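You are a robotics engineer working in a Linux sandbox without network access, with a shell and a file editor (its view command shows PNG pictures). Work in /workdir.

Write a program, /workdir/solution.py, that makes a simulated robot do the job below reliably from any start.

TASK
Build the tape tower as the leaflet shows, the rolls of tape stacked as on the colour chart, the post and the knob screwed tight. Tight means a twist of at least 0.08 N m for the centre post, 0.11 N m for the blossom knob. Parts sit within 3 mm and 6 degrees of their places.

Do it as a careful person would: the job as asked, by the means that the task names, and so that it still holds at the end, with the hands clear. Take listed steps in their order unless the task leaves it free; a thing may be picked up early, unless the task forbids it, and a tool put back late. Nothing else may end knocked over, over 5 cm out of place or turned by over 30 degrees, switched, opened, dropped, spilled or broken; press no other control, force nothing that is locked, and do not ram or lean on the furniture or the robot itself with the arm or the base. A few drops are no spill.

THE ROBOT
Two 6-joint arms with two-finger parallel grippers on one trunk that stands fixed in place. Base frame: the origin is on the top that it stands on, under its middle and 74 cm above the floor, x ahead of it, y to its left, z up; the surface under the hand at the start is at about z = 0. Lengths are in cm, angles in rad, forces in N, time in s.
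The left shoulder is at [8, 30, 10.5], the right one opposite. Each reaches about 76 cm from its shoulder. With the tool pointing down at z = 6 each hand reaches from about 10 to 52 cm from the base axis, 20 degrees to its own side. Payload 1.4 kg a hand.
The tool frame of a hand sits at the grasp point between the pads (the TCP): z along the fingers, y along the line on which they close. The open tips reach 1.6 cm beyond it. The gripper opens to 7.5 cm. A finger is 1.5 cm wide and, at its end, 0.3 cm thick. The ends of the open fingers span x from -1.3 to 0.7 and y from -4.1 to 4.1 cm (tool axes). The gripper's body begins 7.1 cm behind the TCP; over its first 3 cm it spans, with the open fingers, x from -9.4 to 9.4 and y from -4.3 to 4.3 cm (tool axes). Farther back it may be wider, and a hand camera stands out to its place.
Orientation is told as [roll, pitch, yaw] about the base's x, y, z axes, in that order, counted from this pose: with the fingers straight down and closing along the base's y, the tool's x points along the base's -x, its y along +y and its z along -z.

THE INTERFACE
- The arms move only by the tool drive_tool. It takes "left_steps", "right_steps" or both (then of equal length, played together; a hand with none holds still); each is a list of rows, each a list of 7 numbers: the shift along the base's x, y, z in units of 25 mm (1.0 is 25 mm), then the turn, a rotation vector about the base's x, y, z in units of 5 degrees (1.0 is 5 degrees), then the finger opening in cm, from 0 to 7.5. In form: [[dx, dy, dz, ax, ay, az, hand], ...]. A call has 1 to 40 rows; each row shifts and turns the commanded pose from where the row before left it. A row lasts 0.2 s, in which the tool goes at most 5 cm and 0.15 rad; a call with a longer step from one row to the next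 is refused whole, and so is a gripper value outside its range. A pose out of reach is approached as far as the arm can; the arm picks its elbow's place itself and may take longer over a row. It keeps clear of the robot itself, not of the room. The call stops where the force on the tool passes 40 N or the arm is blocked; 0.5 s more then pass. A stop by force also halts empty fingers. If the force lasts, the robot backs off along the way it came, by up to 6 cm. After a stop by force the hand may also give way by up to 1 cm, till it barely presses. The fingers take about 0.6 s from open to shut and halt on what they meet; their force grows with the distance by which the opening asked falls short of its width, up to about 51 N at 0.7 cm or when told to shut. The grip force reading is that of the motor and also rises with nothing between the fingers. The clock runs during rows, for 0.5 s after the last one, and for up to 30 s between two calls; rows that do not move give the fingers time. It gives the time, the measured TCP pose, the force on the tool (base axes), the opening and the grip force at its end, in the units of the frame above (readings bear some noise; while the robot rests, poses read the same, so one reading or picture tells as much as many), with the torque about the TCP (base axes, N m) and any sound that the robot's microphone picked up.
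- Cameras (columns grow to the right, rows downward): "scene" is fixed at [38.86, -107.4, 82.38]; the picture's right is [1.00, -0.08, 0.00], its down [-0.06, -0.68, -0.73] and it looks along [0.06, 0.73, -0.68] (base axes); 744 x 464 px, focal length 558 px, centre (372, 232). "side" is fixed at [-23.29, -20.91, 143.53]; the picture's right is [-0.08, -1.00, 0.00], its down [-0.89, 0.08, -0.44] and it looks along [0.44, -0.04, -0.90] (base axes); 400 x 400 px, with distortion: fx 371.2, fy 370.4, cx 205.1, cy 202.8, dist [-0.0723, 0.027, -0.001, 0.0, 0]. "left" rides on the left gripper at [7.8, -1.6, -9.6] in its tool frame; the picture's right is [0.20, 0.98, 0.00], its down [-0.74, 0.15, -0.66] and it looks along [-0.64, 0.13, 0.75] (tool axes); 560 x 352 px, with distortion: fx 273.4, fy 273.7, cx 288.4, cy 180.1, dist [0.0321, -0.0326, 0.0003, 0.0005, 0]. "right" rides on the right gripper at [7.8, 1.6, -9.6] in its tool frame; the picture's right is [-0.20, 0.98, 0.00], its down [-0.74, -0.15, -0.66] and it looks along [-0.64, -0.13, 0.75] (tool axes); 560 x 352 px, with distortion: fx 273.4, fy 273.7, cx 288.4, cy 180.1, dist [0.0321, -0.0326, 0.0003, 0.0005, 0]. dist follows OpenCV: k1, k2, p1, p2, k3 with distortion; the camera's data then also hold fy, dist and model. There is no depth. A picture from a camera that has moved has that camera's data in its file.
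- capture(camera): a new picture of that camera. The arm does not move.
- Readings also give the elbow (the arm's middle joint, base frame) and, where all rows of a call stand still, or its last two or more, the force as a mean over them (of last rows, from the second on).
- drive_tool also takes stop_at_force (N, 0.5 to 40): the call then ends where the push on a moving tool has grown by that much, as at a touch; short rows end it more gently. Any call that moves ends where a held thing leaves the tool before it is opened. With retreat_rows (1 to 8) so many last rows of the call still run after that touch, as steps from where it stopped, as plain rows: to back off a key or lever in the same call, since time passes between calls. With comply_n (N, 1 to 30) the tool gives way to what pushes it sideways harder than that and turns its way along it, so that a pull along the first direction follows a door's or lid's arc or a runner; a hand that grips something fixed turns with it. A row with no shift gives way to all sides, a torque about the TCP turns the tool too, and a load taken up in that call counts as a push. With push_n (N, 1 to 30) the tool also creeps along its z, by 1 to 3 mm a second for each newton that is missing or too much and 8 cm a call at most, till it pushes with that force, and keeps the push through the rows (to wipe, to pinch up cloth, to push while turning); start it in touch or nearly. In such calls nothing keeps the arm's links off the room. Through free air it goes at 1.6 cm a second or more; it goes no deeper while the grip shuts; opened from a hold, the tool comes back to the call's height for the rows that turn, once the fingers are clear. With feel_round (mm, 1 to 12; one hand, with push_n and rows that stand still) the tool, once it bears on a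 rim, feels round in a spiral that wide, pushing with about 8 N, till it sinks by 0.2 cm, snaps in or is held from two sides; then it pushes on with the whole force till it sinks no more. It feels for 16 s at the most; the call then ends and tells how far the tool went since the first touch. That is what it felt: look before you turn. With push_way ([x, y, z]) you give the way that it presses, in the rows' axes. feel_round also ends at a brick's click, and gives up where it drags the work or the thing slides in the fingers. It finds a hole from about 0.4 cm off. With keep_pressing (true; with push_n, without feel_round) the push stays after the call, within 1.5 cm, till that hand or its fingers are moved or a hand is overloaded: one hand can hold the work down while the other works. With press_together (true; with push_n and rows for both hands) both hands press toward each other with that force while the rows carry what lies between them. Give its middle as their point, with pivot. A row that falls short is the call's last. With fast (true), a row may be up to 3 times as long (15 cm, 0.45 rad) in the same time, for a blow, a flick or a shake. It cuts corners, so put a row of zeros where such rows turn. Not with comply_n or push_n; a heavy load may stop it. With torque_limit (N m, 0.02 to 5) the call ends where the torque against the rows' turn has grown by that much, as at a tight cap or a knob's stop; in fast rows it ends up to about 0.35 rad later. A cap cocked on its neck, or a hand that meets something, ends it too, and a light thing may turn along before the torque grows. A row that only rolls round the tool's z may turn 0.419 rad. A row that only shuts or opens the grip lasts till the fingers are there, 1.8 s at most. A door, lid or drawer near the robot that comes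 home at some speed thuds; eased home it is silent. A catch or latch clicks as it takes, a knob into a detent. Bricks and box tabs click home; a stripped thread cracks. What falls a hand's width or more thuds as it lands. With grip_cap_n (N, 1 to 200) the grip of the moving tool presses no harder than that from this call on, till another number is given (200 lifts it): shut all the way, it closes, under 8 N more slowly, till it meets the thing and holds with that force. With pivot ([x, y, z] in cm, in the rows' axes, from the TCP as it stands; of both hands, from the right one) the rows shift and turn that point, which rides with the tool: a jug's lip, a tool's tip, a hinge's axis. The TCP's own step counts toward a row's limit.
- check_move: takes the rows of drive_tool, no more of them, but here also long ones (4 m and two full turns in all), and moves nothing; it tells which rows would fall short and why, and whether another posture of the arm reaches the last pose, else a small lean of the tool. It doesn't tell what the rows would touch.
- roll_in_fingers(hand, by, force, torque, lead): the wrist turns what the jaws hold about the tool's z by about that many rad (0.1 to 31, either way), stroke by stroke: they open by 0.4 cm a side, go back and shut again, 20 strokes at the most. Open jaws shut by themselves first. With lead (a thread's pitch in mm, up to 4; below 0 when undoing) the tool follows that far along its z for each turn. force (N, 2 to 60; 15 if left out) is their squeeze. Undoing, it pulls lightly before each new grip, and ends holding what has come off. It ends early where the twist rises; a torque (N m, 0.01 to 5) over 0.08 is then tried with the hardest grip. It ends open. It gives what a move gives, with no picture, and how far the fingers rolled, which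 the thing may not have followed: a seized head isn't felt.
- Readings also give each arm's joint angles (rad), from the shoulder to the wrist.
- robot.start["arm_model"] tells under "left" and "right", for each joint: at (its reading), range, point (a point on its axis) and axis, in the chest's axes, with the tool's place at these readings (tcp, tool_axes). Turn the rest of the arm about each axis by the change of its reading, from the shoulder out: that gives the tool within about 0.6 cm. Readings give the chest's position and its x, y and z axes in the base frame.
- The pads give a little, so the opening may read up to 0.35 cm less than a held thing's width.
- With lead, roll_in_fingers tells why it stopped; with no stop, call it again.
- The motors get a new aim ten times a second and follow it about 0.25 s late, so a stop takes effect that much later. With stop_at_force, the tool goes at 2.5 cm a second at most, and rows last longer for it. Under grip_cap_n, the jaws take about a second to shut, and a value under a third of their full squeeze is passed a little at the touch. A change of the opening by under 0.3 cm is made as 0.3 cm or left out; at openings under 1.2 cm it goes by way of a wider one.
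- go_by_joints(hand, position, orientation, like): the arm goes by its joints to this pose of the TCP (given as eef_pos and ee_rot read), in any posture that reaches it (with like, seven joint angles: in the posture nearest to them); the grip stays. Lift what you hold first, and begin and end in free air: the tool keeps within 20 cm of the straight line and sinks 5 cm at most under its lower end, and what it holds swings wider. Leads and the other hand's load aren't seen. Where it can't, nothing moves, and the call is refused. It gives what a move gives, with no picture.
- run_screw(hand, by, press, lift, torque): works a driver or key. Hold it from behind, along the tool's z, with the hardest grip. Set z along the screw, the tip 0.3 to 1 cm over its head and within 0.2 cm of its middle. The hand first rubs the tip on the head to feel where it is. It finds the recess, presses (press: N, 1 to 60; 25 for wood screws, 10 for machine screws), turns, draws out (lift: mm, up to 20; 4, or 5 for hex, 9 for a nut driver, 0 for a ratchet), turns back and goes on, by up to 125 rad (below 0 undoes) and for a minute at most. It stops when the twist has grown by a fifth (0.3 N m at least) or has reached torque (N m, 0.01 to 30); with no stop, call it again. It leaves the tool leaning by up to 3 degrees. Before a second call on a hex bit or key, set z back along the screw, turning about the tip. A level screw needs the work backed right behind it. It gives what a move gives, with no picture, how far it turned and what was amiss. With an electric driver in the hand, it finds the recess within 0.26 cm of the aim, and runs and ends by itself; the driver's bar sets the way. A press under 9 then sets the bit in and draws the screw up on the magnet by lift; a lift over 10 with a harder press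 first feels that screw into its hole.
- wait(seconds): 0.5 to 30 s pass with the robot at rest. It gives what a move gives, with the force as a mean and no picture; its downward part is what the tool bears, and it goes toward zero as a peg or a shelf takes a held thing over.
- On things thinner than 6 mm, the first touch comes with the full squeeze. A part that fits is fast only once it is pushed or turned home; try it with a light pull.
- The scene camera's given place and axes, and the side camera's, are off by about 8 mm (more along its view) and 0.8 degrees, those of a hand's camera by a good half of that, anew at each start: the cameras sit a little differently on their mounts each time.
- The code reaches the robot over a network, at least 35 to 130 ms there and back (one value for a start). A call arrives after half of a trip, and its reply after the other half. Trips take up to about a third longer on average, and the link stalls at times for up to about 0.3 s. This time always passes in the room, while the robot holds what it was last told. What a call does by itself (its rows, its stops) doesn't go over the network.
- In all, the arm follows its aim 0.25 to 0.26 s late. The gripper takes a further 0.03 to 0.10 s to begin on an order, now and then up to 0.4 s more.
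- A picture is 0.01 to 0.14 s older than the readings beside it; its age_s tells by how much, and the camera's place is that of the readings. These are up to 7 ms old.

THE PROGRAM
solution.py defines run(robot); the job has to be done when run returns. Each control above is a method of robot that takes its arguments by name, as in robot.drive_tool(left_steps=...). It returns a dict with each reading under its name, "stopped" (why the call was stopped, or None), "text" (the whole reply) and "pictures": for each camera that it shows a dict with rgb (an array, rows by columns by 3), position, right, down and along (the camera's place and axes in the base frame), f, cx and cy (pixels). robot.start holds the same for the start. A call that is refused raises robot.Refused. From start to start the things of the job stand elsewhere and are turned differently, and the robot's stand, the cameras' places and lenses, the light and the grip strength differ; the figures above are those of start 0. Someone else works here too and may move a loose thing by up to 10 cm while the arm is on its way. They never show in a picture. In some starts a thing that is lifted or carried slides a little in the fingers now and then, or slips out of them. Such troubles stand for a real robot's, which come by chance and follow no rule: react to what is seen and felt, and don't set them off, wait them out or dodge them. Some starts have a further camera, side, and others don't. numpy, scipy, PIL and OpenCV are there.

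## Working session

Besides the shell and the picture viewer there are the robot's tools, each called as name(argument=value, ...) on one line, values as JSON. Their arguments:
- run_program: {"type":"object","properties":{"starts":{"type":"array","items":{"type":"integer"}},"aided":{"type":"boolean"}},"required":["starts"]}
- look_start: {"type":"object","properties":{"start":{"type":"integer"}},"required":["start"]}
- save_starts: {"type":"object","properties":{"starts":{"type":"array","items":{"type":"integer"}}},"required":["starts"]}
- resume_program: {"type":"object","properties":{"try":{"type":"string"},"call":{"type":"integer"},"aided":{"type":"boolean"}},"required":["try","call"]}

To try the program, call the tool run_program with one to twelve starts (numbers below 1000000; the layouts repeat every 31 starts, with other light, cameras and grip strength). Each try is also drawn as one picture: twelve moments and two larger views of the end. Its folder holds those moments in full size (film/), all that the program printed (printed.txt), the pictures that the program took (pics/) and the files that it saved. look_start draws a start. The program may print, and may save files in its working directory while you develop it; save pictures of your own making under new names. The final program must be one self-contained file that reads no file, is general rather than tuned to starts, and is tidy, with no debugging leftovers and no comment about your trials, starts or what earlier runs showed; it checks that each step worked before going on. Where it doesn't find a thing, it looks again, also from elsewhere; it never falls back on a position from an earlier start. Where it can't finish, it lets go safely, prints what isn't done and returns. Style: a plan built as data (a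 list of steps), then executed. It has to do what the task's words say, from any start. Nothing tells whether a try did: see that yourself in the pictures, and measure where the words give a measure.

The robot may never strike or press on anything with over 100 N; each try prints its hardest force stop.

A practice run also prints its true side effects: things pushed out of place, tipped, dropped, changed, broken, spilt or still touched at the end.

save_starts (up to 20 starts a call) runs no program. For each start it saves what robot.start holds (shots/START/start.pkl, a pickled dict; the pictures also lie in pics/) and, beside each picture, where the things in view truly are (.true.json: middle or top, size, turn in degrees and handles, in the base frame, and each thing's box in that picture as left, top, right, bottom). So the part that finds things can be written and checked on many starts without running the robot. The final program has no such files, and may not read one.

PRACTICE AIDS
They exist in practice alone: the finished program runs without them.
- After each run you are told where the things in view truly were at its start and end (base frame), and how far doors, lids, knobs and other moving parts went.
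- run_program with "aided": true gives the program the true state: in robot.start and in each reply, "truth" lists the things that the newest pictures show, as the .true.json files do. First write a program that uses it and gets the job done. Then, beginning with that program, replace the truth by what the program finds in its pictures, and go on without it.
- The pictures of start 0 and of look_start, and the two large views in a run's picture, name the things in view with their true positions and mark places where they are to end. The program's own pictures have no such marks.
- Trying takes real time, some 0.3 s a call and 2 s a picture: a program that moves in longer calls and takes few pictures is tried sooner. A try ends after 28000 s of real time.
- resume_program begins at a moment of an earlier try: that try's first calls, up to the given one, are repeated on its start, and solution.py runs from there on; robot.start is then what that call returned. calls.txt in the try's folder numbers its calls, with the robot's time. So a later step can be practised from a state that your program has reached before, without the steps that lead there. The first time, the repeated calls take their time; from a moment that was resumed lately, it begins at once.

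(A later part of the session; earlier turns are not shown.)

```bash
cd /workdir && ls && wc -l src/*.py && cat build.sh xd.py rig.py && cat src/p1_base.py
```

```text
__pycache__
build.sh
cal13.pkl
dev.py
e13.pkl
exp1.py
exp2.py
exp3.py
exp4.py
exp5.py
exp6.py
exp7.py
exp8.py
exp9.py
final.py
kin.py
lay.py
main.py
mont.py
pics
pics.py
resume.json
rig.py
runs
shots
sol_exp1.py
solution.py
src
start0
sv
sv.py
t1.py
t10.py
t11.py
t12.py
t13.py
t14.py
t15.py
t16.py
t17.py
t18.py
t19.py
t2.py
t20.py
t21.py
t22.py
t3.py
t4.py
t5.py
t6.py
t7.py
t8.py
t9.py
top.py
tr.sh
v
vis0.py
xa.py
xb.py
xc.py
xd.py
xp.py
xq.py
xr.py
xs.py
xt.py
xu.py
zoom.py
  243 src/p1_base.py
  500 src/p2_vision.py
  186 src/p3_arm.py
  164 src/p4_room.py
  236 src/p5_bench.py
  100 src/p6_look.py
  176 src/p7_plan.py
  309 src/p8_build.py
   49 src/p9_job.py
 1963 total
cd /workdir; cat src/p*.py > main.py; grep -v '#DBG' main.py > final.py
import sys; sys.path.insert(0,'/workdir')
import main,rig,numpy as np,traceback
np.set_printoptions(precision=2,suppress=True,linewidth=200)
def run(robot):
    r=robot if isinstance(robot,rig.Tape) else rig.wrap(robot)
    main.note=r.note
    try: return main.run(r)
    except Exception: r.note('CRASH',traceback.format_exc()); raise
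"""dev harness: records calls, replays them for resume / offline debugging."""
import pickle, json, os, glob, time, sys
import numpy as np
class End(BaseException): pass
class Refused(Exception): pass
def read(path):
    out=[]
    with open(path,'rb') as f:
        while True:
            try: out.append(pickle.load(f))
            except EOFError: return out
def folder(n):
    a,_,b=str(n).partition('.'); return glob.glob('/workdir/runs/%03d_start%s'%(int(a),b or '*'))[0]
def brief(k,side=None):
    o={}
    for a,b in k.items():
        if a.endswith('_steps'):
            r=np.array(b); o[a[0]]='n%d d%s r%s w%.1f'%(len(r),(r[:,:3].sum(0)*2.5).round(2).tolist(),(r[:,3:6].sum(0)*5).round(1).tolist(),r[-1,6])
        else: o[a]=np.round(b,2).tolist() if isinstance(b,(list,float)) else b
    return ' '.join(f'{a}={b}' for a,b in o.items())
class Tape:
    def __init__(s,robot=None,past=None,upto=None,record=True):
        s.robot=robot; s.n=0
        s.past=read(folder(past)+'/tape.pkl') if past is not None else [('start',{},dict(robot.start))]
        if upto is not None: s.past=s.past[:upto+1]
        s.start=s.past[0][2]; s.Refused=robot.Refused if robot else Refused
        s.out=open('tape.pkl','wb') if robot and record else None
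        s.txt=open('trace.txt','w') if robot and record else None
        s.put(s.past[0]); s.last=s.start
    def put(s,e):
        if s.out: pickle.dump(e,s.out); s.out.flush()
    def note(s,*a):
        t=' '.join(str(x) for x in a)
        if s.txt: s.txt.write('   # '+t+'\n'); s.txt.flush()
        elif not getattr(s,'quiet',0): print('   #',s.n,t)
    @property
    def live(s): return s.n+1>=len(s.past)
    def __getattr__(s,name):
        if name.startswith('_') or name in('quiet',): raise AttributeError(name)
        def call(**k):
            s.n+=1
            if s.n<len(s.past):
                e=s.past[s.n]
                if e[0]!=name: raise End(f'replay diverged at {s.n}: {e[0]} vs {name}')
                r=e[2]; k=e[1]
            elif s.robot is None: raise End('tape over')
            else:
                try: r=dict(getattr(s.robot,name)(**k))
                except s.Refused as x: r=str(x)
            s.put((name,k,r))
            if s.txt:
                line=f'{s.n} {name} {brief(k)}'
                if isinstance(r,str): line+=' REFUSED '+r
                elif 'time' in r:
                    h=k.get('hand') or ('left' if 'left_steps' in k else 'right' if 'right_steps' in k else getattr(s,'_h','right')); s._h=h
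                    line+=f" -> t{r['time']} {r[h+'_eef_pos']} F{r[h+'_force']} T{r[h+'_torque']} w{r[h+'_width']}/{r[h+'_finger_force']}"
                    extra=[l for l in r['text'].split('\n') if not l.startswith(('left_','right_','time:','chest','left joints','right joints'))]
                    if r['stopped']: line+=' STOP '+str(r['stopped'])[:200]
                    extra=[l for l in extra if not r['stopped'] or str(r['stopped'])[:40] not in l]
                    if extra: line+=' | '+' | '.join(extra)[:400]
                s.txt.write(line+'\n'); s.txt.flush()
            if isinstance(r,str): raise s.Refused(r)
            if 'time' in r: s.last=r
            return r
        return call
def wrap(robot):
    if robot.start.get('time',1)>0 :
        n,c=json.load(open('/workdir/resume.json')); return Tape(robot,n,c)
    return Tape(robot)
"""Builds the tape tower: centre post, spindles, rolls, top plate and blossom knob.

The arm nearest to the parts does the work. It first looks round with its hand
camera, which tells both where the parts are and how far its own readings are
off. It then works through a plan, looking before every grip and after every
step. Lengths are in cm, angles in rad, forces in N and twists in N m.
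"""
import functools
import itertools
import math
from collections import namedtuple
from dataclasses import dataclass, field

import cv2
import numpy as np
from scipy.optimize import least_squares, linear_sum_assignment
from scipy.spatial.transform import Rotation

note = lambda *a: None  #DBG
DEG = math.pi / 180
UP = np.array([0.0, 0.0, 1.0])
FINGERS_DOWN = np.diag([-1.0, 1.0, -1.0])
OPEN = 7.5

# Sizes of the parts.
BASE_RADIUS, BASE_TOP = 7.8, 2.0
PEG_CIRCLE, PEG_RADIUS, PEG_TOP, STUD_TOP = 4.8, 0.47, 3.35, 3.2
POST_RADIUS, SHOULDER, ROD_TOP = 0.92, 6.7, 9.7
SPINDLE_RADIUS, PIN_TOP = 1.32, 7.5
ROLL_RADIUS, ROLL_BORE, ROLL_HEIGHT = 2.03, 1.5, 1.5
PLATE_THICKNESS, PLATE_CORNER, HUB_RADIUS, HUB_TOP = 0.5, 1.7, 1.45, 2.0
KNOB_RADIUS, KNOB_HEIGHT = 1.68, 2.05

# The colour chart: the stacks from the bottom up, in the order of the leaflet.
# Each names its peg; the pegs count anticlockwise, seen from above.
CHART = {
    "back left": (0, ("red", "orange", "yellow", "white")),
    "back right": (2, ("blue", "teal", "green", "grey")),
    "front": (1, ("black", "brown", "purple", "pink")),
}

# How each tape looks beside the table: brightness, warmth and pinkness.
TAPES = {
    "red": (-0.48, 0.68, 0.44), "orange": (-0.26, 0.92, -0.07), "yellow": (-0.06, 0.78, -0.37),
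    "white": (0.31, -0.20, 0.02), "blue": (-0.41, -1.05, 0.15), "teal": (-0.27, -0.88, -0.35),
    "green": (-0.44, -0.27, -0.56), "grey": (-0.12, -0.20, 0.03), "black": (-0.85, -0.14, 0.02),
    "brown": (-0.52, 0.34, 0.06), "purple": (-0.27, -0.44, 0.55), "pink": (0.08, 0.00, 0.32),
}


class Trouble(Exception):
    """Something did not go as it should; the step may be tried again."""


# ---------------------------------------------------------------- geometry

def turn(vector):
    return cv2.Rodrigues(np.asarray(vector, float))[0]


def turn_vector(matrix):
    return Rotation.from_matrix(matrix).as_rotvec()


def turn_x(angle):
    c, s = math.cos(angle), math.sin(angle)
    return np.array([[1, 0, 0], [0, c, -s], [0, s, c]])


def turn_y(angle):
    c, s = math.cos(angle), math.sin(angle)
    return np.array([[c, 0, s], [0, 1, 0], [-s, 0, c]])


def turn_z(angle):
    c, s = math.cos(angle), math.sin(angle)
    return np.array([[c, -s, 0], [s, c, 0], [0, 0, 1]])


def squared(matrix):
    u, _, v = np.linalg.svd(matrix)
    return u @ v


def heading(angle):
    return np.array([math.cos(angle), math.sin(angle), 0.0])


def bearing(vector):
    return math.atan2(vector[1], vector[0])


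def wrapped(angle, period=2 * math.pi):
    return (angle + period / 2) % period - period / 2


def length(vector):
    return float(np.linalg.norm(vector))


def apart(a, b):
    """Distance between two places, seen from above."""
    return math.hypot(a[0] - b[0], a[1] - b[1])


def circle(count):
    angles = np.linspace(0, 2 * math.pi, count, endpoint=False)
    return np.stack([np.cos(angles), np.sin(angles), 0 * angles], 1)


def tool_axes(yaw, tilt, roll=0.0):
    """Fingers pointing down, leaned by tilt toward the bearing yaw, then rolled."""
    return turn_z(yaw) @ turn_y(-tilt) @ FINGERS_DOWN @ turn_z(roll)


class Pose:
    """A place and three axes (the columns of a matrix)."""

    def __init__(self, at=(0, 0, 0), axes=None):
        self.at = np.array(at, float)
        self.axes = np.eye(3) if axes is None else axes

    def __matmul__(self, other):
        return Pose(self.place(other.at), self.axes @ other.axes)

    def place(self, points):
        return np.asarray(points) @ self.axes.T + self.at

    def inverse(self):
        return Pose(-self.at @ self.axes, self.axes.T)

    def shifted(self, shift):
        return Pose(self.at + shift, self.axes)

    def turned(self, vector, pivot=None):
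        pivot = self.at if pivot is None else pivot
        matrix = turn(vector)
        return Pose(pivot + matrix @ (self.at - pivot), matrix @ self.axes)

    def to(self, other):
        """The shift and the turn that lead to another pose."""
        return other.at - self.at, turn_vector(other.axes @ self.axes.T)

    @property
    def yaw(self):
        return bearing(self.axes[:, 0])

    @property
    def lean(self):
        return math.acos(np.clip(self.axes[2, 2], -1, 1))


def upright(at, yaw=0.0):
    return Pose(at, turn_z(yaw))


def straight(start, end, step=1.0):
    """Poses along the straight way from one pose to another, without the first."""
    shift, spin = start.to(end)
    count = max(1, math.ceil(max(length(shift) / step, length(spin) / (0.04 * step))))
    return [start.turned(spin * k / count).shifted(shift * k / count) for k in range(1, count + 1)]


# -------------------------------------------------------------- kinematics

class Linkage:
    """Closed-form kinematics of one arm, with the errors of its readings.

    errors: zero offsets of joints 2 to 6, sag of joints 2 to 4 under the arm's
    weight, two tilts of the foot and its height.
    """

    ERROR_SPREAD = np.array([1.5 * DEG, 1.5 * DEG, 3 * DEG, 3 * DEG, 4 * DEG,
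                             0.5 * DEG, 0.5 * DEG, 0.5 * DEG, 1.5 * DEG, 1.5 * DEG, 0.6])

    def __init__(self, model, chest):
        joints = [k for k, (low, high) in enumerate(model["range"]) if high > low]
        points = np.array(model["point"])[joints] + chest
        axes = np.array(model["axis"])[joints]
        tool = Pose(np.array(model["tcp"]) + chest, squared(np.array(model["tool_axes"]).T))
        wrist = points[4] + axes[4] * ((points[5] - points[4]) @ axes[4])
        self.foot = points[0] * [1, 1, 0]
        self.shoulder = (apart(points[1], points[0]), points[1][2])
        self.links = [length(b - a) for a, b in zip(points[1:4], [points[2], points[3], wrist])]
        self.hand = (tool.at - wrist) @ tool.axes
        self.errors = np.zeros(len(self.ERROR_SPREAD))
        now = self.angles(tool)
        side, frame = heading(now[0] + 90 * DEG), turn_z(now[0]) @ turn_y(now[1:4].sum())
        sense = np.sign((axes * [UP, side, side, side, frame[:, 0], tool.axes[:, 2]]).sum(1))
        room = np.array(model["range"])[joints] - np.array(model["at"])[joints, None]
        self.limits = np.sort(now[:, None] + sense[:, None] * room)

    def angles(self, tool):
        """Joint angles of the ideal arm for a tool pose; None where it is too far."""
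        upper, fore, neck = self.links
        wrist = tool.at - tool.axes @ self.hand - self.foot
        swing = bearing(wrist)
        local = turn_z(-swing) @ tool.axes
        pitch = math.atan2(local[0, 2], local[2, 2]) % (2 * math.pi)
        out = math.hypot(wrist[0], wrist[1]) - self.shoulder[0] - neck * math.sin(pitch)
        up = wrist[2] - self.shoulder[1] - neck * math.cos(pitch)
        cosine = (out ** 2 + up ** 2 - upper ** 2 - fore ** 2) / (2 * upper * fore)
        if abs(cosine) > 1.02:
            return None
        elbow = math.acos(np.clip(cosine, -1, 1))
        lift = math.atan2(out, up) - math.atan2(fore * math.sin(elbow), upper + fore * math.cos(elbow))
        return np.array([swing, lift, elbow, pitch - lift - elbow,
                         -math.asin(np.clip(local[1, 2], -1, 1)), math.atan2(local[1, 0], local[1, 1])])

    def chain(self, angles):
        """Shoulder, elbow, end of the forearm and wrist of the ideal arm."""
        out = heading(angles[0])
        points = [self.foot + out * self.shoulder[0] + UP * self.shoulder[1]]
        for link, pitch in zip(self.links, np.cumsum(angles[1:4])):
            points.append(points[-1] + link * (out * math.sin(pitch) + UP * math.cos(pitch)))
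        return points

    def tool(self, angles):
        axes = turn_z(angles[0]) @ turn_y(angles[1:4].sum()) @ turn_x(angles[4]) @ turn_z(angles[5])
        return Pose(self.chain(angles)[-1] + axes @ self.hand, axes)

    def _offsets(self, angles, errors):
        levers = np.sin(np.cumsum(angles[1:4]))
        loads = np.array([levers @ [1.0, 0.7, 0.3], levers @ [0, 0.7, 0.3], levers[2]])
        return np.r_[0, errors[:3] + errors[5:8] * loads, errors[3:5]]

    def _footing(self, errors):
        return Pose().turned([errors[8], errors[9], 0], self.foot).shifted(UP * errors[10])

    def true_pose(self, angles, errors=None):
        """Where the tool truly is when the joints read these angles."""
        errors = self.errors if errors is None else errors
        return self._footing(errors) @ self.tool(angles + self._offsets(angles, errors))

    def solve(self, tool, margin=2 * DEG):
        """The joint readings that truly bring the tool to a pose; None if out of range."""
        angles = self.angles(self._footing(self.errors).inverse() @ tool)
        if angles is None:
            return None
        angles = angles - self._offsets(angles, self.errors)
        inside = (angles > self.limits[:, 0] + margin) & (angles < self.limits[:, 1] - margin)
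        return angles if inside.all() and angles[2] > 4 * DEG + margin else None
```

```bash
cd /workdir && cat src/p3_arm.py src/p4_room.py
```

```text
# ----------------------------------------------------------------- the arm

class Arm:
    """One arm. Poses are true ones, as far as the errors of its readings are known."""

    def __init__(self, robot, side):
        self.robot, self.side = robot, side
        self.linkage = Linkage(robot.start["arm_model"][side], np.array(robot.start["chest position"]))
        self.reply = robot.start
        self.opening = OPEN
        self.aim = self.reading

    def read(self, name):
        return self.reply[f"{self.side}_{name}"]

    @property
    def reading(self):
        axes = Rotation.from_euler("xyz", self.read("ee_rot")).as_matrix() @ FINGERS_DOWN
        return Pose(self.read("eef_pos"), axes)

    @property
    def angles(self):
        return self.linkage.angles(self.reading)

    @property
    def pose(self):
        return self.linkage.true_pose(self.angles)

    def order(self, pose):
        """What the readings are to show for the tool to be at a pose."""
        angles = self.linkage.solve(pose, margin=0.0)
        if angles is None:
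            raise Trouble("out of reach")
        return self.linkage.tool(angles)

    def steps(self, orders):
        """The rows that lead from the present aim through these ordered poses."""
        moves = (a.to(b) for a, b in zip([self.aim] + orders, orders))
        return {f"{self.side}_steps": [np.r_[shift / 2.5, spin / (5 * DEG), self.opening].tolist() for shift, spin in moves]}

    def can_glide(self, pose):
        return "short" not in self.robot.check_move(**self.steps(straight(self.aim, self.order(pose), 2.0)))["text"]

    def drive(self, orders, **options):
        for first in range(0, len(orders), 40):
            batch = orders[first:first + 40]
            self.reply = self.robot.drive_tool(**self.steps(batch), **options)
            self.aim = batch[-1]
            if self.reply["stopped"]:
                self.aim = self.reading
                raise Trouble(self.reply["stopped"])

    def follow(self, orders):
        """Move through free air, and make sure of having got there."""
        self.drive(orders)
        shift, spin = self.reading.to(self.aim)
        if length(shift) > 2.5 or length(spin) > 6 * DEG:
            self.aim = self.reading
            raise Trouble("the arm fell short")

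    def travel(self, postures):
        orders = [self.linkage.tool(angles) for angles in postures]
        self.follow(straight(self.aim, orders[0], 3.5) + orders[1:])

    def glide(self, pose, step=2.0):
        """Go straight to a pose."""
        self.follow(straight(self.aim, self.order(pose), step))

    def nudge(self, pose, step=1.2):
        """Move by what the readings lack of a pose. This takes up the joints' friction and sag."""
        shift, spin = self.reading.to(self.order(pose))
        self.drive(straight(self.aim, self.aim.turned(spin).shifted(shift), step))

    def settle(self, pose, tolerance=0.15):
        """Nudge till the tool is at a pose; tells how far it still is."""
        for _ in range(4):
            self.nudge(pose)
            if length(self.pose.at - pose.at) < tolerance:
                break
        return length(self.pose.at - pose.at)

    def grip(self, opening, **options):
        self.opening = float(np.clip(opening, 0, OPEN))
        self.drive([self.aim] * 3, **options)
        return self.read("width")


Mark = namedtuple("Mark", "view ray tone")


class Eye:
    """The hand camera of an arm. Rolls seen from two places tell the arm's errors."""

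    MOUNT_SPREAD = np.array([0.5, 0.5, 0.5, 0.4 * DEG, 0.4 * DEG, 0.4 * DEG])

    def __init__(self, arm):
        self.arm = arm
        self.given = arm.reading.inverse() @ View(arm.robot.start["pictures"][arm.side]).given
        self.offset = np.zeros(6)
        self.views, self.marks = [], []
        self.tips = None
        self.table = None

    def mount(self, offset=None):
        offset = self.offset if offset is None else offset
        return self.given.turned(offset[3:]).shifted(offset[:3])

    def look(self):
        view = View(self.arm.robot.capture(camera=self.arm.side)["pictures"][self.arm.side])
        return self.adopt(view, self.arm.read("width"))

    def adopt(self, view, opening):
        view.angles, view.opening = self.arm.linkage.angles(view.given @ self.given.inverse()), opening
        view.pose = self.tool(view) @ self.mount()
        self.views.append(view)
        if self.table is not None:
            self.develop(view)
        return view

    def tool(self, view):
        return self.arm.linkage.true_pose(view.angles)

    def develop(self, view):
        view.develop(self.table, [self.mount().inverse().place(piece) for piece in finger_pieces(view.opening)])

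    def mark(self, view, seen):
        """Note the ray on which a roll's ring was seen."""
        ray = view.pose.inverse().place(seen.pose.at + UP * ROLL_HEIGHT)
        self.marks.append(Mark(view, ray / length(ray), seen.tone))

    def adjust(self):
        """Learn from the first pictures the table's colour and the errors of the readings."""
        self.table = np.median([view.rgb[:130:3, ::3] for view in self.views], (0, 1, 2))
        self.tips = fingertips(self.views)
        self.calibrate()
        for tolerances in ((40, 15, 5), (15, 5)):
            self.marks = []
            for view in self.views:
                self.develop(view)
                for seen in filter(None, (sighting(view, "roll", guess) for guess in first_guesses(view, "roll"))):
                    self.mark(view, seen)
            self.calibrate(tolerances)
        self.marks = []

    def _places(self, cameras):
        """Where each mark's ray meets the height of the rings, and the ray itself."""
        starts = np.array([cameras[mark.view].at for mark in self.marks]).reshape(-1, 3)
        rays = np.array([cameras[mark.view].axes @ mark.ray for mark in self.marks]).reshape(-1, 3)
        rays = rays * (starts[:, 2:] - ROLL_HEIGHT) / np.maximum(-rays[:, 2:], 0.05)
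        return (starts + rays)[:, :2], rays

    def _pairs(self, tolerance):
        """Pairs of marks that are likely the same roll, with weights that turn cm into pixels."""
        places, rays = self._places({mark.view: mark.view.pose for mark in self.marks})
        lengths = np.linalg.norm(rays, axis=1)
        slant = rays[:, :2] / rays[:, 2:]
        spreads = (lengths / 270)[:, None, None] ** 2 * (np.eye(2) + slant[:, :, None] * slant[:, None])
        first, second = np.triu_indices(len(places), 1)
        weights = np.linalg.inv(np.linalg.cholesky(spreads[first] + spreads[second] + 0.02 ** 2 * np.eye(2)))
        gaps = np.linalg.norm(np.einsum("nij,nj->ni", weights, places[first] - places[second]), axis=1)
        tones = np.array([mark.tone for mark in self.marks]).reshape(-1, 3)
        alike = (gaps < tolerance) & (np.linalg.norm(tones[first] - tones[second], axis=1) < 0.3)
        return first[alike], second[alike], weights[alike]

    def calibrate(self, tolerances=(5,)):
        """Fit the errors of the readings and the camera's mount to the marks and the fingertips."""
        linkage, views = self.arm.linkage, {mark.view for mark in self.marks}
        spread = np.r_[self.MOUNT_SPREAD, linkage.ERROR_SPREAD]
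        corners = (TIP + [0, OPEN / 2, 0]) * [[1, -1, 1], [1, 1, 1]]

        def misses(x, first, second, weights, scale):
            mount = self.mount(x[:6] * spread[:6])
            places, _ = self._places({v: linkage.true_pose(v.angles, x[6:] * spread[6:]) @ mount for v in views})
            gaps = np.einsum("nij,nj->ni", weights, places[first] - places[second])
            size = (gaps ** 2).sum(1, keepdims=True) / scale ** 2 + 1e-9
            tips = (self.views[0].project(corners, mount) - self.tips).ravel()
            return np.r_[x, tips / 1.2, (gaps * np.sqrt(np.log1p(size) / size)).ravel()]

        for tolerance in tolerances:
            x = least_squares(misses, np.r_[self.offset, linkage.errors] / spread, max_nfev=12,
                              args=(*self._pairs(tolerance), tolerance / 5)).x * spread
            self.offset, linkage.errors = x[:6], x[6:]
            for view in self.views:
                view.pose = self.tool(view) @ self.mount()


# ------------------------------------------------------- keeping clear of things

# The hand and the arm are balls (x, y, z, radius). All that stands in the room,
# but for the boards, is made of upright columns (x, y, radius, foot, top).

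FIFTHS = np.linspace(0.2, 1, 5)


@functools.lru_cache(maxsize=None)
def hand_balls(opening, camera):
    """The fingers, the gripper's body and its camera, in tool axes."""
    balls = []
    for z in (1.55, 0.8, 0.0, -0.7, -1.5, -2.4, -3.3, -4.2, -5.2, -6.2):
        back = np.interp(-z, [-1.55, 0.7, 4.0, 6.2], [0.65, 2.3, 4.5, 6.5])
        thick = np.interp(-z, [-1.55, 1.4, 5.0], [0.3, 0.7, 2.5])
        balls += [(x, side * (opening / 2 + y), z, 0.0) for x in np.linspace(-back, 0.55, math.ceil(back / 1.1) + 1)
                  for y in (0, thick) for side in (-1, 1)]
    balls += [(x, y, -7.3, 1.1) for x in np.linspace(-8.4, -0.4, 7) for y in np.linspace(-3.3, 3.3, 6)]
    balls += [(x, y, -9.3, 1.6) for x in (-7.9, -4.4, -0.9) for y in (-2.8, 0, 2.8)]
    balls += [(-4.4, 0, z, 4.0) for z in (-11.5, -15.0)]
    balls += [(x, camera[1] * x / camera[0], -10.8, 1.0) for x in (1.0, 2.5, 4.0, 5.5)]
    return np.array(balls + [(camera[0] + 0.2, camera[1], camera[2] - 0.5, 2.2)])


def arm_balls(linkage, angles):
    """Upper arm (the first three), forearm and wrist."""
    shoulder, elbow, knuckle, wrist = linkage.chain(angles)
    outward = turn_z(angles[0]) @ turn_y(angles[1:4].sum()) @ [-1, 0, 0]
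    upper, fore = np.outer([0, 0.6, 1], elbow - shoulder) + shoulder, np.outer(FIFTHS, knuckle - elbow) + elbow
    return np.c_[np.r_[upper, fore, [wrist, wrist + 6 * outward]], [3.8, 3.8, 5.2, 3.8, 3.8, 3.8, 3.8, 4.2, 4.0, 3.8]]


def line_gaps(balls, start, end):
    """For each set of balls, how far it stays from its own stretch of a line."""
    along, offsets = (end - start)[..., None, :], balls[..., :3] - start[..., None, :]
    share = np.clip((offsets * along).sum(-1) / (along ** 2).sum(-1), 0, 1)
    return (np.linalg.norm(offsets - share[..., None] * along, axis=-1) - balls[..., 3]).min(-1)


def carried(pose, balls):
    return np.c_[pose.place(balls[:, :3]), balls[:, 3]]


def ball_columns(balls):
    return [(x, y, radius, z - radius, z + radius) for x, y, z, radius in balls]


def arm_columns(eye):
    """An arm that stands still, with its hand and its pedestal."""
    arm = eye.arm
    hand = [(-1, y, z, 2.4 - 0.15 * z) for y in (-4, 4) for z in (0, -4)]
    hand += [(-4.4, 0, -9, 6.0), (-4.4, 0, -14, 4.2), (3, 0, -10.5, 2.2), (*eye.given.at, 2.8)]
    balls = np.r_[carried(arm.pose, np.array(hand)), arm_balls(arm.linkage, arm.angles)]
    return ball_columns(balls) + pedestal_columns(arm.linkage.foot)


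def part_columns(kind, pose):
    """The columns of a part; one that doesn't stand upright is a row of short ones."""
    columns = []
    for x, y, radius, foot, top in KINDS[kind].columns:
        if pose.lean < 15 * DEG:
            at = pose.place([x, y, foot])
            columns.append((at[0], at[1], radius, at[2], at[2] + top - foot))
        else:
            middles = pose.place([(x, y, z) for z in np.linspace(foot, top, math.ceil((top - foot) / radius) + 1)])
            columns += ball_columns([(*middle, radius) for middle in middles])
    return columns


def part_balls(kind, pose):
    """Points round a part, for when it is a hand's load."""
    rings = [circle(12) * radius + (x, y, z) for x, y, radius, foot, top in KINDS[kind].columns
             for z in np.linspace(foot, top, math.ceil((top - foot) / 1.5) + 1)]
    return np.pad(pose.place(np.concatenate(rings)), ((0, 0), (0, 1)))


def pedestal_columns(foot):
    """An arm's pedestal and the plate that it is bolted to."""
    return [(foot[0], foot[1], 4.8, 0, 14.0)] + [(foot[0] + x, foot[1] + y, 2.2, 0, 0.9)
                                                for x in (-1.8, 1.8) for y in (-8.2, -5, 5, 8.2)]


def mast_columns():
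    foot = [(0, 0, 5.3, 0, 4.2), (0, 0, 4.7, 4.0, 5.6), (0, 0, 3.6, 5.0, 11.8)]
    return foot + [(-0.45 * (z - 10), 0, 2.8, z - 1.5, z + 1.5) for z in range(12, 60, 3)]


def column_gaps(balls, columns):
    """For each set of balls, how far it stays from the nearest column."""
    columns = np.reshape(columns, (-1, 5))
    low, high = (limit(balls[..., :3].reshape(-1, 3), 0) for limit in (np.min, np.max))
    reach = columns[:, 2:3] + 7
    columns = columns[((columns[:, :2] > low[:2] - reach) & (columns[:, :2] < high[:2] + reach)).all(1)
                      & (columns[:, 4] > low[2] - 7)]
    x, y, z, radius = (balls[..., k, None] for k in range(4))
    level = np.hypot(x - columns[:, 0], y - columns[:, 1]) - columns[:, 2]
    height = np.maximum(columns[:, 3] - z, z - columns[:, 4])
    gaps = np.hypot(np.maximum(level, 0), np.maximum(height, 0)) + np.minimum(np.maximum(level, height), 0)
    return (gaps - radius).min((1, 2), initial=9.0)


def board_distances(points, board):
    """How far points are from a board, taken with its stand and all the room behind it."""
    back, side, up = np.moveaxis(board.pose.inverse().place(points), -1, 0)
    face = up * math.sin(board.lean) - back * math.cos(board.lean)
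    return np.maximum.reduce([face, np.abs(side) - board.width / 2, up - board.height * math.cos(board.lean)])


class Space:
    """What one arm has to keep clear of, given its fingers' opening and its load."""

    LIFTS = np.array([(0, 0), (7, 0), (0, 8), (8, 8), (16, 0), (18, -12), (14, 14), (28, -18), (28, 0), (40, -20)]) * DEG

    def __init__(self, eye, columns, boards, opening=OPEN, load=(), floor=0.0):
        self.linkage, self.columns, self.boards, self.floor = eye.arm.linkage, columns, boards, floor
        self.hand = np.r_[hand_balls(round(opening, 1), tuple(eye.given.at)), np.reshape(load, (-1, 4))]

    def gaps(self, postures, floor=True):
        """How far the hand, its load and the arm stay from everything, in each posture."""
        hand = np.array([carried(self.linkage.true_pose(angles), self.hand) for angles in postures])
        arm = np.array([arm_balls(self.linkage, angles) for angles in postures])
        whole = np.concatenate([hand, arm], 1)
        foot = self.linkage.foot
        itself = np.minimum(line_gaps(hand, arm[:, 0, :3], arm[:, 2, :3]) - 5.0, line_gaps(hand, foot, foot + 7 * UP) - 5.7)
        gaps = [column_gaps(hand, self.columns + pedestal_columns(foot)[1:]), column_gaps(arm, self.columns),
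                3 * itself]
        gaps += [(whole[..., 2] - whole[..., 3]).min(1) - self.floor] * floor
        gaps += [(board_distances(whole[..., :3], board) - whole[..., 3]).min(1) - 0.7 for board in self.boards]
        return np.min(gaps, 0)

    def gap(self, poses, floor=True):
        """The least gap over some poses of the tool; minus infinity if one is out of reach."""
        postures = [self.linkage.solve(pose) for pose in poses]
        return -np.inf if any(angles is None for angles in postures) else self.gaps(postures, floor).min()

    def between(self, start, end, step=1.0):
        """Postures from one to another, each a row's length apart, without the first."""
        ends = [self.linkage.tool(angles) for angles in (start, (start + end) / 2, end)]
        moves = [a.to(b) for a, b in zip(ends, ends[1:])]
        rows = 2 * max(max(length(shift) / 3.0, length(spin) / 0.11) for shift, spin in moves)
        return list(np.linspace(start, end, math.ceil(rows / step) + 2)[1:])

    def lifted(self, angles):
        """The posture itself, and some in which the hand is higher or nearer."""
        low, high = self.linkage.limits.T
        changes = [[0, -back, -stretch, back + stretch, 0, 0] for back, stretch in self.LIFTS[1:]]
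        return [angles] + [np.clip(angles + change, np.maximum(low + 2 * DEG, [-4, -4, 12 * DEG, -4, -4, -4]), high - 2 * DEG)
                           for change in changes]

    def route(self, start, goal, margin=1.3):
        """Postures that lead clear of everything to a goal."""
        leave, arrive = np.minimum(self.gaps([start, goal]) - 0.15, margin)
        exits = [(a, way) for a in self.lifted(start) for way in [self.between(start, a, 0.6)] if self.gaps(way).min() > leave]
        entries = [(b, way) for b in self.lifted(goal) for way in [self.between(b, goal, 0.6)] if self.gaps(way).min() > arrive]
        pairs = sorted(itertools.product(exits, entries), key=lambda pair: len(pair[0][1]) + len(pair[1][1]))
        for (a, _), (b, _) in pairs:
            gaps = self.gaps(self.between(a, b, 0.6))
            steps = np.arange(len(gaps)) * 0.25
            if (gaps > np.minimum.reduce([leave + steps, arrive + steps[::-1], np.full(len(gaps), margin)])).all():
                corners = [start] + [via for via in (a, b) if via is not start and via is not goal] + [goal]
                return [angles for ends in zip(corners, corners[1:]) for angles in self.between(*ends)]
        raise Trouble("no clear way")
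```

```bash
cd /workdir && cat src/p5_bench.py src/p6_look.py
```

```text
# ------------------------------------------------------ what lies on the table

@dataclass(eq=False)
class Part:
    """A loose part, with the sum of what the pictures have told of it."""
    kind: str
    pose: Pose
    tone: np.ndarray = None
    weight: float = 0.0
    doubts: int = 0
    view: View = None
    failures: list = field(default_factory=list)

    @property
    def columns(self):
        return part_columns(self.kind, self.pose)

    def add(self, seen, view):
        if apart(seen.pose.at, self.pose.at) > 1.2:
            self.weight = 0.0
        share = seen.weight / (seen.weight + self.weight)
        shift, period = seen.pose.at - self.pose.at, KINDS[self.kind].period
        spin = wrapped(seen.pose.yaw - self.pose.yaw, period) if period else 0.0
        self.pose = self.pose.turned(UP * spin * share).shifted(shift * share)
        if seen.tone is not None:
            self.tone = self.tone + (seen.tone - self.tone) * share
        self.weight, self.doubts, self.view = self.weight + seen.weight, 0, view


# A place in the tower: the kind of part that goes there, its peg (None for the
# middle), the height of the part's foot at home, and a roll's colour.
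Seat = namedtuple("Seat", "kind peg height colour", defaults=(None,))


class Tower:
    """The base and what has been built on it. Its x axis points to the back left peg."""

    def __init__(self, pose):
        self.pose = upright(pose.at, wrapped(pose.yaw - 60 * DEG, 120 * DEG) + 60 * DEG)
        self.filled = []

    @staticmethod
    def local(seat):
        return Pose((0 if seat.peg is None else peg_place(seat.peg)) + UP * seat.height)

    def place(self, seat):
        return self.pose @ self.local(seat)

    def columns(self, without=None):
        return part_columns("base", self.pose) + [column for seat in self.filled if seat != without
                                                  for column in part_columns(seat.kind, self.place(seat))]

    def outline(self, eye):
        """The edges that the tower shows of its base, bare pegs, post, spindles and plate."""
        pieces = [(None, disc_outline(eye))]
        pieces += [(None, peg_outline(eye, peg_place(k))) for k in range(3) if all(s.peg != k for s in self.filled)]
        for seat in self.filled:
            if seat.kind in ("post", "spindle", "plate"):
                at = self.local(seat).at
                edges = KINDS[seat.kind].outline(eye - at)
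                pieces.append((seat, edges._replace(points=edges.points + at)))
        shown = []
        for own, edges in pieces:
            others = [column for seat in self.filled if seat != own for column in part_columns(seat.kind, self.local(seat))]
            keep = ~hidden(eye, edges.points, others)
            shown.append(Edges(*(values[keep] for values in edges)))
        return joined(*shown)

    def track(self, view, posts):
        """Fit the tower anew to a picture, wherever in it it has got to; tells whether it shows."""
        for guess in itertools.chain([self.pose], self._elsewhere(view)):
            found = fit([view], guess, self.outline, freedom(0.5, 0.2, 0.004, 0.06), posts, (10, 6, 4, 2.5, 2))
            if found.share > 0.3 and found.count > 30:
                self.pose = upright(found.pose.at, found.pose.yaw)
                self.last = found[1:]  #DBG
                return True
        return False

    def _elsewhere(self, view):
        for guess in first_guesses(view, "base")[:3]:
            if apart(guess.at, self.pose.at) < 14:
                for spin in (0, -12, 12, -24, 24):
                    yield upright(guess.at, self.pose.yaw + spin * DEG)


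class Bench:
    """All that is known of the table, and how well each patch of it has been seen."""

    def __init__(self, eye, fixed):
        self.eye, self.fixed = eye, fixed
        self.parts, self.boards, self.tower = [], [], None
        self.stands, self.load_columns = [], []
        self.extent, self.last_loss = None, None
        foot = eye.arm.linkage.foot
        cells = np.array([(x, y, 0.0) for x in range(-12, 90, 3) for y in range(-108, 110, 3)])
        reach = np.linalg.norm(cells - foot, axis=1)
        self.cells = cells[(reach > 7) & (reach < 80)]
        self.grains = np.full(len(self.cells), 0.6)

    def columns(self, without=None):
        loose = [column for part in self.parts if part is not without for column in part.columns]
        return self.fixed + self.stands + loose + (self.tower.columns(without) if self.tower else [])

    def space(self, without=None, **options):
        return Space(self.eye, self.columns(without), self.boards, **options)

    def screens(self):
        """Columns that block the view of the table: the robot, its load and the tower as a whole."""
        screens = self.fixed + self.load_columns + pedestal_columns(self.eye.arm.linkage.foot)[:1]
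        if self.tower:
            top = max(column[4] for column in self.tower.columns())
            screens.append((*self.tower.pose.at[:2], 7.2, 0, top if self.tower.filled else BASE_TOP))
        return screens

    def in_sight(self, eye, points):
        """Which points have nothing big between them and a camera."""
        clear = ~hidden(eye, points, self.screens())
        rays = points + (eye - points) * np.linspace(0, 0.8, 12)[:, None, None]
        for board in self.boards:
            clear &= (board_distances(rays, board) > 0).all(0)
        return clear

    def find_boards(self):
        """Place the leaflet and the chart; the wall is just behind the leaflet."""
        frame = self.tower.pose.turned(-60 * DEG * UP)
        leaflet, chart = (find_board(self.eye.views, board, frame) for board in (leaflet_board(), chart_board()))
        self.boards = [board for board in (leaflet, chart) if board]
        if leaflet:
            self.boards.append(Board(leaflet.pose @ Pose([17, 0, 0]), 400.0, 200.0, 0.0, None))
        if chart:
            self.stands = [(*chart.pose.place([-0.6, side, 0])[:2], 1.9, 0, 1.4) for side in np.linspace(-7, 7, 8)]
        return bool(leaflet and chart)

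    def find_base(self, views):
        """Set up the tower where these pictures show the base best."""
        found = [seen for view in views for guess in first_guesses(view, "base")[:2]
                 for seen in [sighting(view, "base", guess)] if seen]
        if found:
            best = max(found, key=lambda seen: seen.weight).pose
            self.tower = Tower(fit(views, best, base_outline, freedom(0.5, yaw=0.2)).pose)
        return bool(found)

    def note_extent(self):
        """The table reaches at least as far as the parts lie on it."""
        places = [part.pose.at for part in self.parts] + list(self.tower.pose.place(circle(8) * BASE_RADIUS))
        self.extent = cv2.convexHull(np.float32(places)[:, :2].copy())

    def on_table(self, points):
        return np.array([cv2.pointPolygonTest(self.extent, (float(x), float(y)), False) >= 0 for x, y, _ in points])

    def loose(self, kind):
        return [part for part in self.parts if part.kind == kind]

    def wanted(self, kind):
        """How many parts of a kind are not yet in the tower."""
        return KINDS[kind].count - sum(seat.kind == kind for seat in self.tower.filled)

    def update(self, view, marking=False):
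        """Take in all that a picture shows of the loose parts."""
        for kind in ("plate", "post", "spindle", "knob", "roll"):
            if self.wanted(kind) or self.loose(kind):
                for seen in self._update_kind(view, kind):
                    if marking and kind == "roll":
                        self.eye.mark(view, seen)
        patch = self.cells + (circle(4) * 2 + UP)[:, None]
        shown = view.sees(patch).all(0) & self.in_sight(view.pose.at, self.cells + UP)
        self.grains[shown] = np.minimum(self.grains, view.grain(self.cells))[shown]

    def _update_kind(self, view, kind):
        radius, found = KINDS[kind].radius, []
        known = [part for part in self.loose(kind) if part.pose.lean < 15 * DEG]
        guesses = [part.pose for part in known] + first_guesses(view, kind)
        places = np.reshape([guess.at for guess in guesses], (-1, 3)) + UP
        for guess in itertools.compress(guesses, self.in_sight(view.pose.at, places)):
            if any(apart(guess.at, seen.pose.at) < radius + 1 for seen in found):
                continue
            posts = [c for part in self.parts if apart(part.pose.at, guess.at) > radius + 1 for c in part.columns]
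            seen = sighting(view, kind, guess, posts + self.screens())
            if seen and all(apart(seen.pose.at, other.pose.at) > radius + 1 for other in found):
                found.append(seen)
                part = next((p for p in known if apart(p.pose.at, seen.pose.at) < radius + 1), None)
                if part is None:
                    part = Part(kind, seen.pose, seen.tone)
                    self.parts.append(part)
                part.add(seen, view)
        for part in known:
            if part.view is not view and self._plain_to_see(view, part):
                part.doubts += 2 if view.bare(part.pose.place(KINDS[kind].skin)) > 0.8 else 1
                if part.doubts >= 2 and 1500 * part.doubts / view.grain(part.pose.at) ** 2 > part.weight:
                    self.forget(part)
        return found

    def _plain_to_see(self, view, part):
        points = part_balls(part.kind, part.pose)[:, :3]
        others = [column for other in self.parts if other is not part for column in other.columns]
        shown = view.sees(points) & self.in_sight(view.pose.at, points + UP * 0.1) & ~hidden(view.pose.at, points, others)
        return shown.mean() > 0.9 and view.grain(part.pose.at) < 0.2

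    def forget(self, part):
        """A part is no longer where it was: the table round there has to be seen again."""
        if part in self.parts:
            self.parts.remove(part)
        self.unsee(part.pose.at, 14)

    def unsee(self, at, radius):
        self.last_loss = at
        self.grains[np.linalg.norm(self.cells - at * [1, 1, 0], axis=1) < radius] = 0.6

    def rolls(self):
        """The loose rolls by their colours, shared out so that all fit best."""
        colours = [colour for colour in TAPES if all(seat.colour != colour for seat in self.tower.filled)]
        rolls = self.loose("roll")
        costs = np.reshape([tape_mismatch(roll.tone, colour) for roll in rolls for colour in colours],
                           (len(rolls), len(colours)))
        pairs = zip(*linear_sum_assignment(np.minimum(costs, 0.4) ** 2))
        return {colours[c]: rolls[r] for r, c in pairs if costs[r, c] < 0.3}

    def part_for(self, seat):
        """The loose part that is to go to a seat; None if none is known."""
        if seat.kind == "roll":
            return self.rolls().get(seat.colour)
        return max(self.loose(seat.kind), key=lambda part: part.weight, default=None)

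    def complete(self):
        return (len(self.rolls()) >= self.wanted("roll")
                and all(len(self.loose(kind)) >= self.wanted(kind) for kind in ("plate", "post", "spindle", "knob")))

    def unseen(self, near, spread):
        """For each patch of the table, how much a missing part is to be expected there."""
        free = column_gaps(np.pad(self.cells + UP, ((0, 0), (0, 1)))[:, None], self.screens()) > 1.5
        for board in self.boards:
            free &= board_distances(self.cells, board) > 1.5
        distances = np.linalg.norm(self.cells - near * [1, 1, 0], axis=1)
        return free * np.exp(-(distances / spread) ** 2) * np.clip((self.grains - 0.12) / 0.25, 0.01, 1) ** 2


# ------------------------------------------------------------ looking round

class Scout:
    """Takes the hand camera round the table."""

    # Swing toward the mast, reach, height, tilt and turn of the hand, for the first look round.
    TOUR = [(70, 19, 15, 0, 60), (65, 20, 17, 5, 0), (35, 24, 14, 0, 105), (32, 22, 17, 5, 0),
            (10, 25, 20, 15, 0), (0, 26, 14, 15, 55), (-10, 26, 14, 15, -55), (-32, 22, 17, 5, 0),
            (-35, 24, 14, 0, -105), (-65, 22, 17, 5, 0), (-70, 22, 15, 0, -55)]
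    ABOVE_ALL = ROD_TOP + 0.6

    def __init__(self, robot, side):
        self.arm = Arm(robot, side)
        self.eye = Eye(self.arm)
        idle = Eye(Arm(robot, "left" if side == "right" else "right"))
        self.bench = Bench(self.eye, mast_columns() + arm_columns(idle))
        self.foot = self.arm.linkage.foot

    def go(self, pose, space):
        goal = self.arm.linkage.solve(pose, margin=0.0)
        if goal is None:
            raise Trouble("out of reach")
        self.arm.travel(space.route(self.arm.angles, goal))

    def tour(self):
        """Look round from near the arm's foot; tells whether this arm has the base in its reach."""
        self.eye.adopt(View(self.arm.robot.start["pictures"][self.arm.side]), OPEN)
        start = self.arm.pose
        self.arm.glide(Pose([*start.at[:2], max(start.at[2], 15)], tool_axes(bearing(start.at - self.foot), 8 * DEG)))
        inward = -np.sign(self.foot[1]) * DEG
        space = self.bench.space(floor=self.ABOVE_ALL)
        for swing, reach, height, tilt, spin in self.TOUR[::1 if self.arm.angles[0] / inward > -20 else -1]:
            pose = Pose(self.foot + reach * heading(swing * inward) + UP * height,
                        tool_axes((swing + spin) * inward, tilt * DEG))
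            if space.gap([pose]) > 1.3:
                self.go(pose, space)
                self.eye.look()
        self.eye.adjust()
        return self.bench.find_base(self.eye.views) and apart(self.bench.tower.pose.at, self.foot) < 46

    def survey(self):
        """Place the boards and the parts, and look further till nothing is missing."""
        self.bench.find_boards()
        for view in self.eye.views:
            self.bench.update(view, marking=True)
        for _ in range(10):
            if self.bench.complete():
                break
            self.peer(self.bench.unseen(self.bench.tower.pose.at, 40), marking=True)
        self.eye.calibrate()
        self.bench.find_base(self.eye.views)
        self.bench.find_boards()
        self.bench.note_extent()

    def outlooks(self):
        """Poses of the tool from which to look at the table."""
        for swing, reach, height, tilt, spin in itertools.product(
                range(-105, 106, 15), (16, 24, 32, 40, 48, 55), (13.5, 18), (0, 15, 30), (0, -50, 50, -105, 105)):
            pose = Pose(self.foot + reach * heading(swing * DEG) + UP * height, tool_axes((swing + spin) * DEG, tilt * DEG))
            angles = self.arm.linkage.solve(pose, margin=4 * DEG)
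            if angles is not None:
                yield pose, angles

    def peer(self, interest, marking=False):
        """Look from where the patches of most interest show best."""
        bench, lens, now = self.bench, self.eye.views[0], self.arm.angles
        chosen = np.argsort(-interest)[:250]
        cells, interest = bench.cells[chosen] + UP, interest[chosen]
        scored = []
        for pose, angles in self.outlooks():
            camera = pose @ self.eye.mount()
            rays = cells - camera.at
            grains = (rays ** 2).sum(1) / -rays[:, 2] / lens.focal[0]
            pixels = lens.project(cells, camera)
            shown = np.isfinite(lens.sample(pixels + [[[-14, -14]], [[14, -14]], [[-14, 14]], [[14, 14]]])[..., 0]).all(0)
            gains = interest * shown * np.clip((0.36 - grains) / 0.2, 0, 1) / (1 + 0.1 * length(angles - now))
            scored.append((gains, pose, camera))
        scored = sorted(scored, key=lambda entry: -entry[0].sum())[:120]
        scored.sort(key=lambda entry: -entry[0] @ bench.in_sight(entry[2].at, cells))
        space = bench.space(floor=self.ABOVE_ALL)
        gains, pose, _ = next((entry for entry in scored if space.gap([entry[1]]) > 2), (None, None, None))
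        if pose is None:
            bench.grains[chosen[:60]] = 0.12
            return None
        self.go(pose, bench.space())
        view = self.eye.look()
        bench.update(view, marking)
        bench.grains[chosen[gains > 0]] = np.minimum(bench.grains[chosen[gains > 0]], 0.25)
        return view


def working_sides(start):
    """Both arms' names, first that of the arm on whose side the scene camera shows the rolls."""
    view = View(start["pictures"]["scene"])
    middle = np.array([(x, y, 0.0) for x in range(10, 50, 2) for y in range(-45, 45, 2)])
    view.develop(np.nanmedian(view.sample(view.project(middle), view.rgb), 0))
    rolls = filter(None, (sighting(view, "roll", guess) for guess in first_guesses(view, "roll")))
    return ("left", "right") if sum(seen.pose.at[1] for seen in rolls) > 0 else ("right", "left")
```

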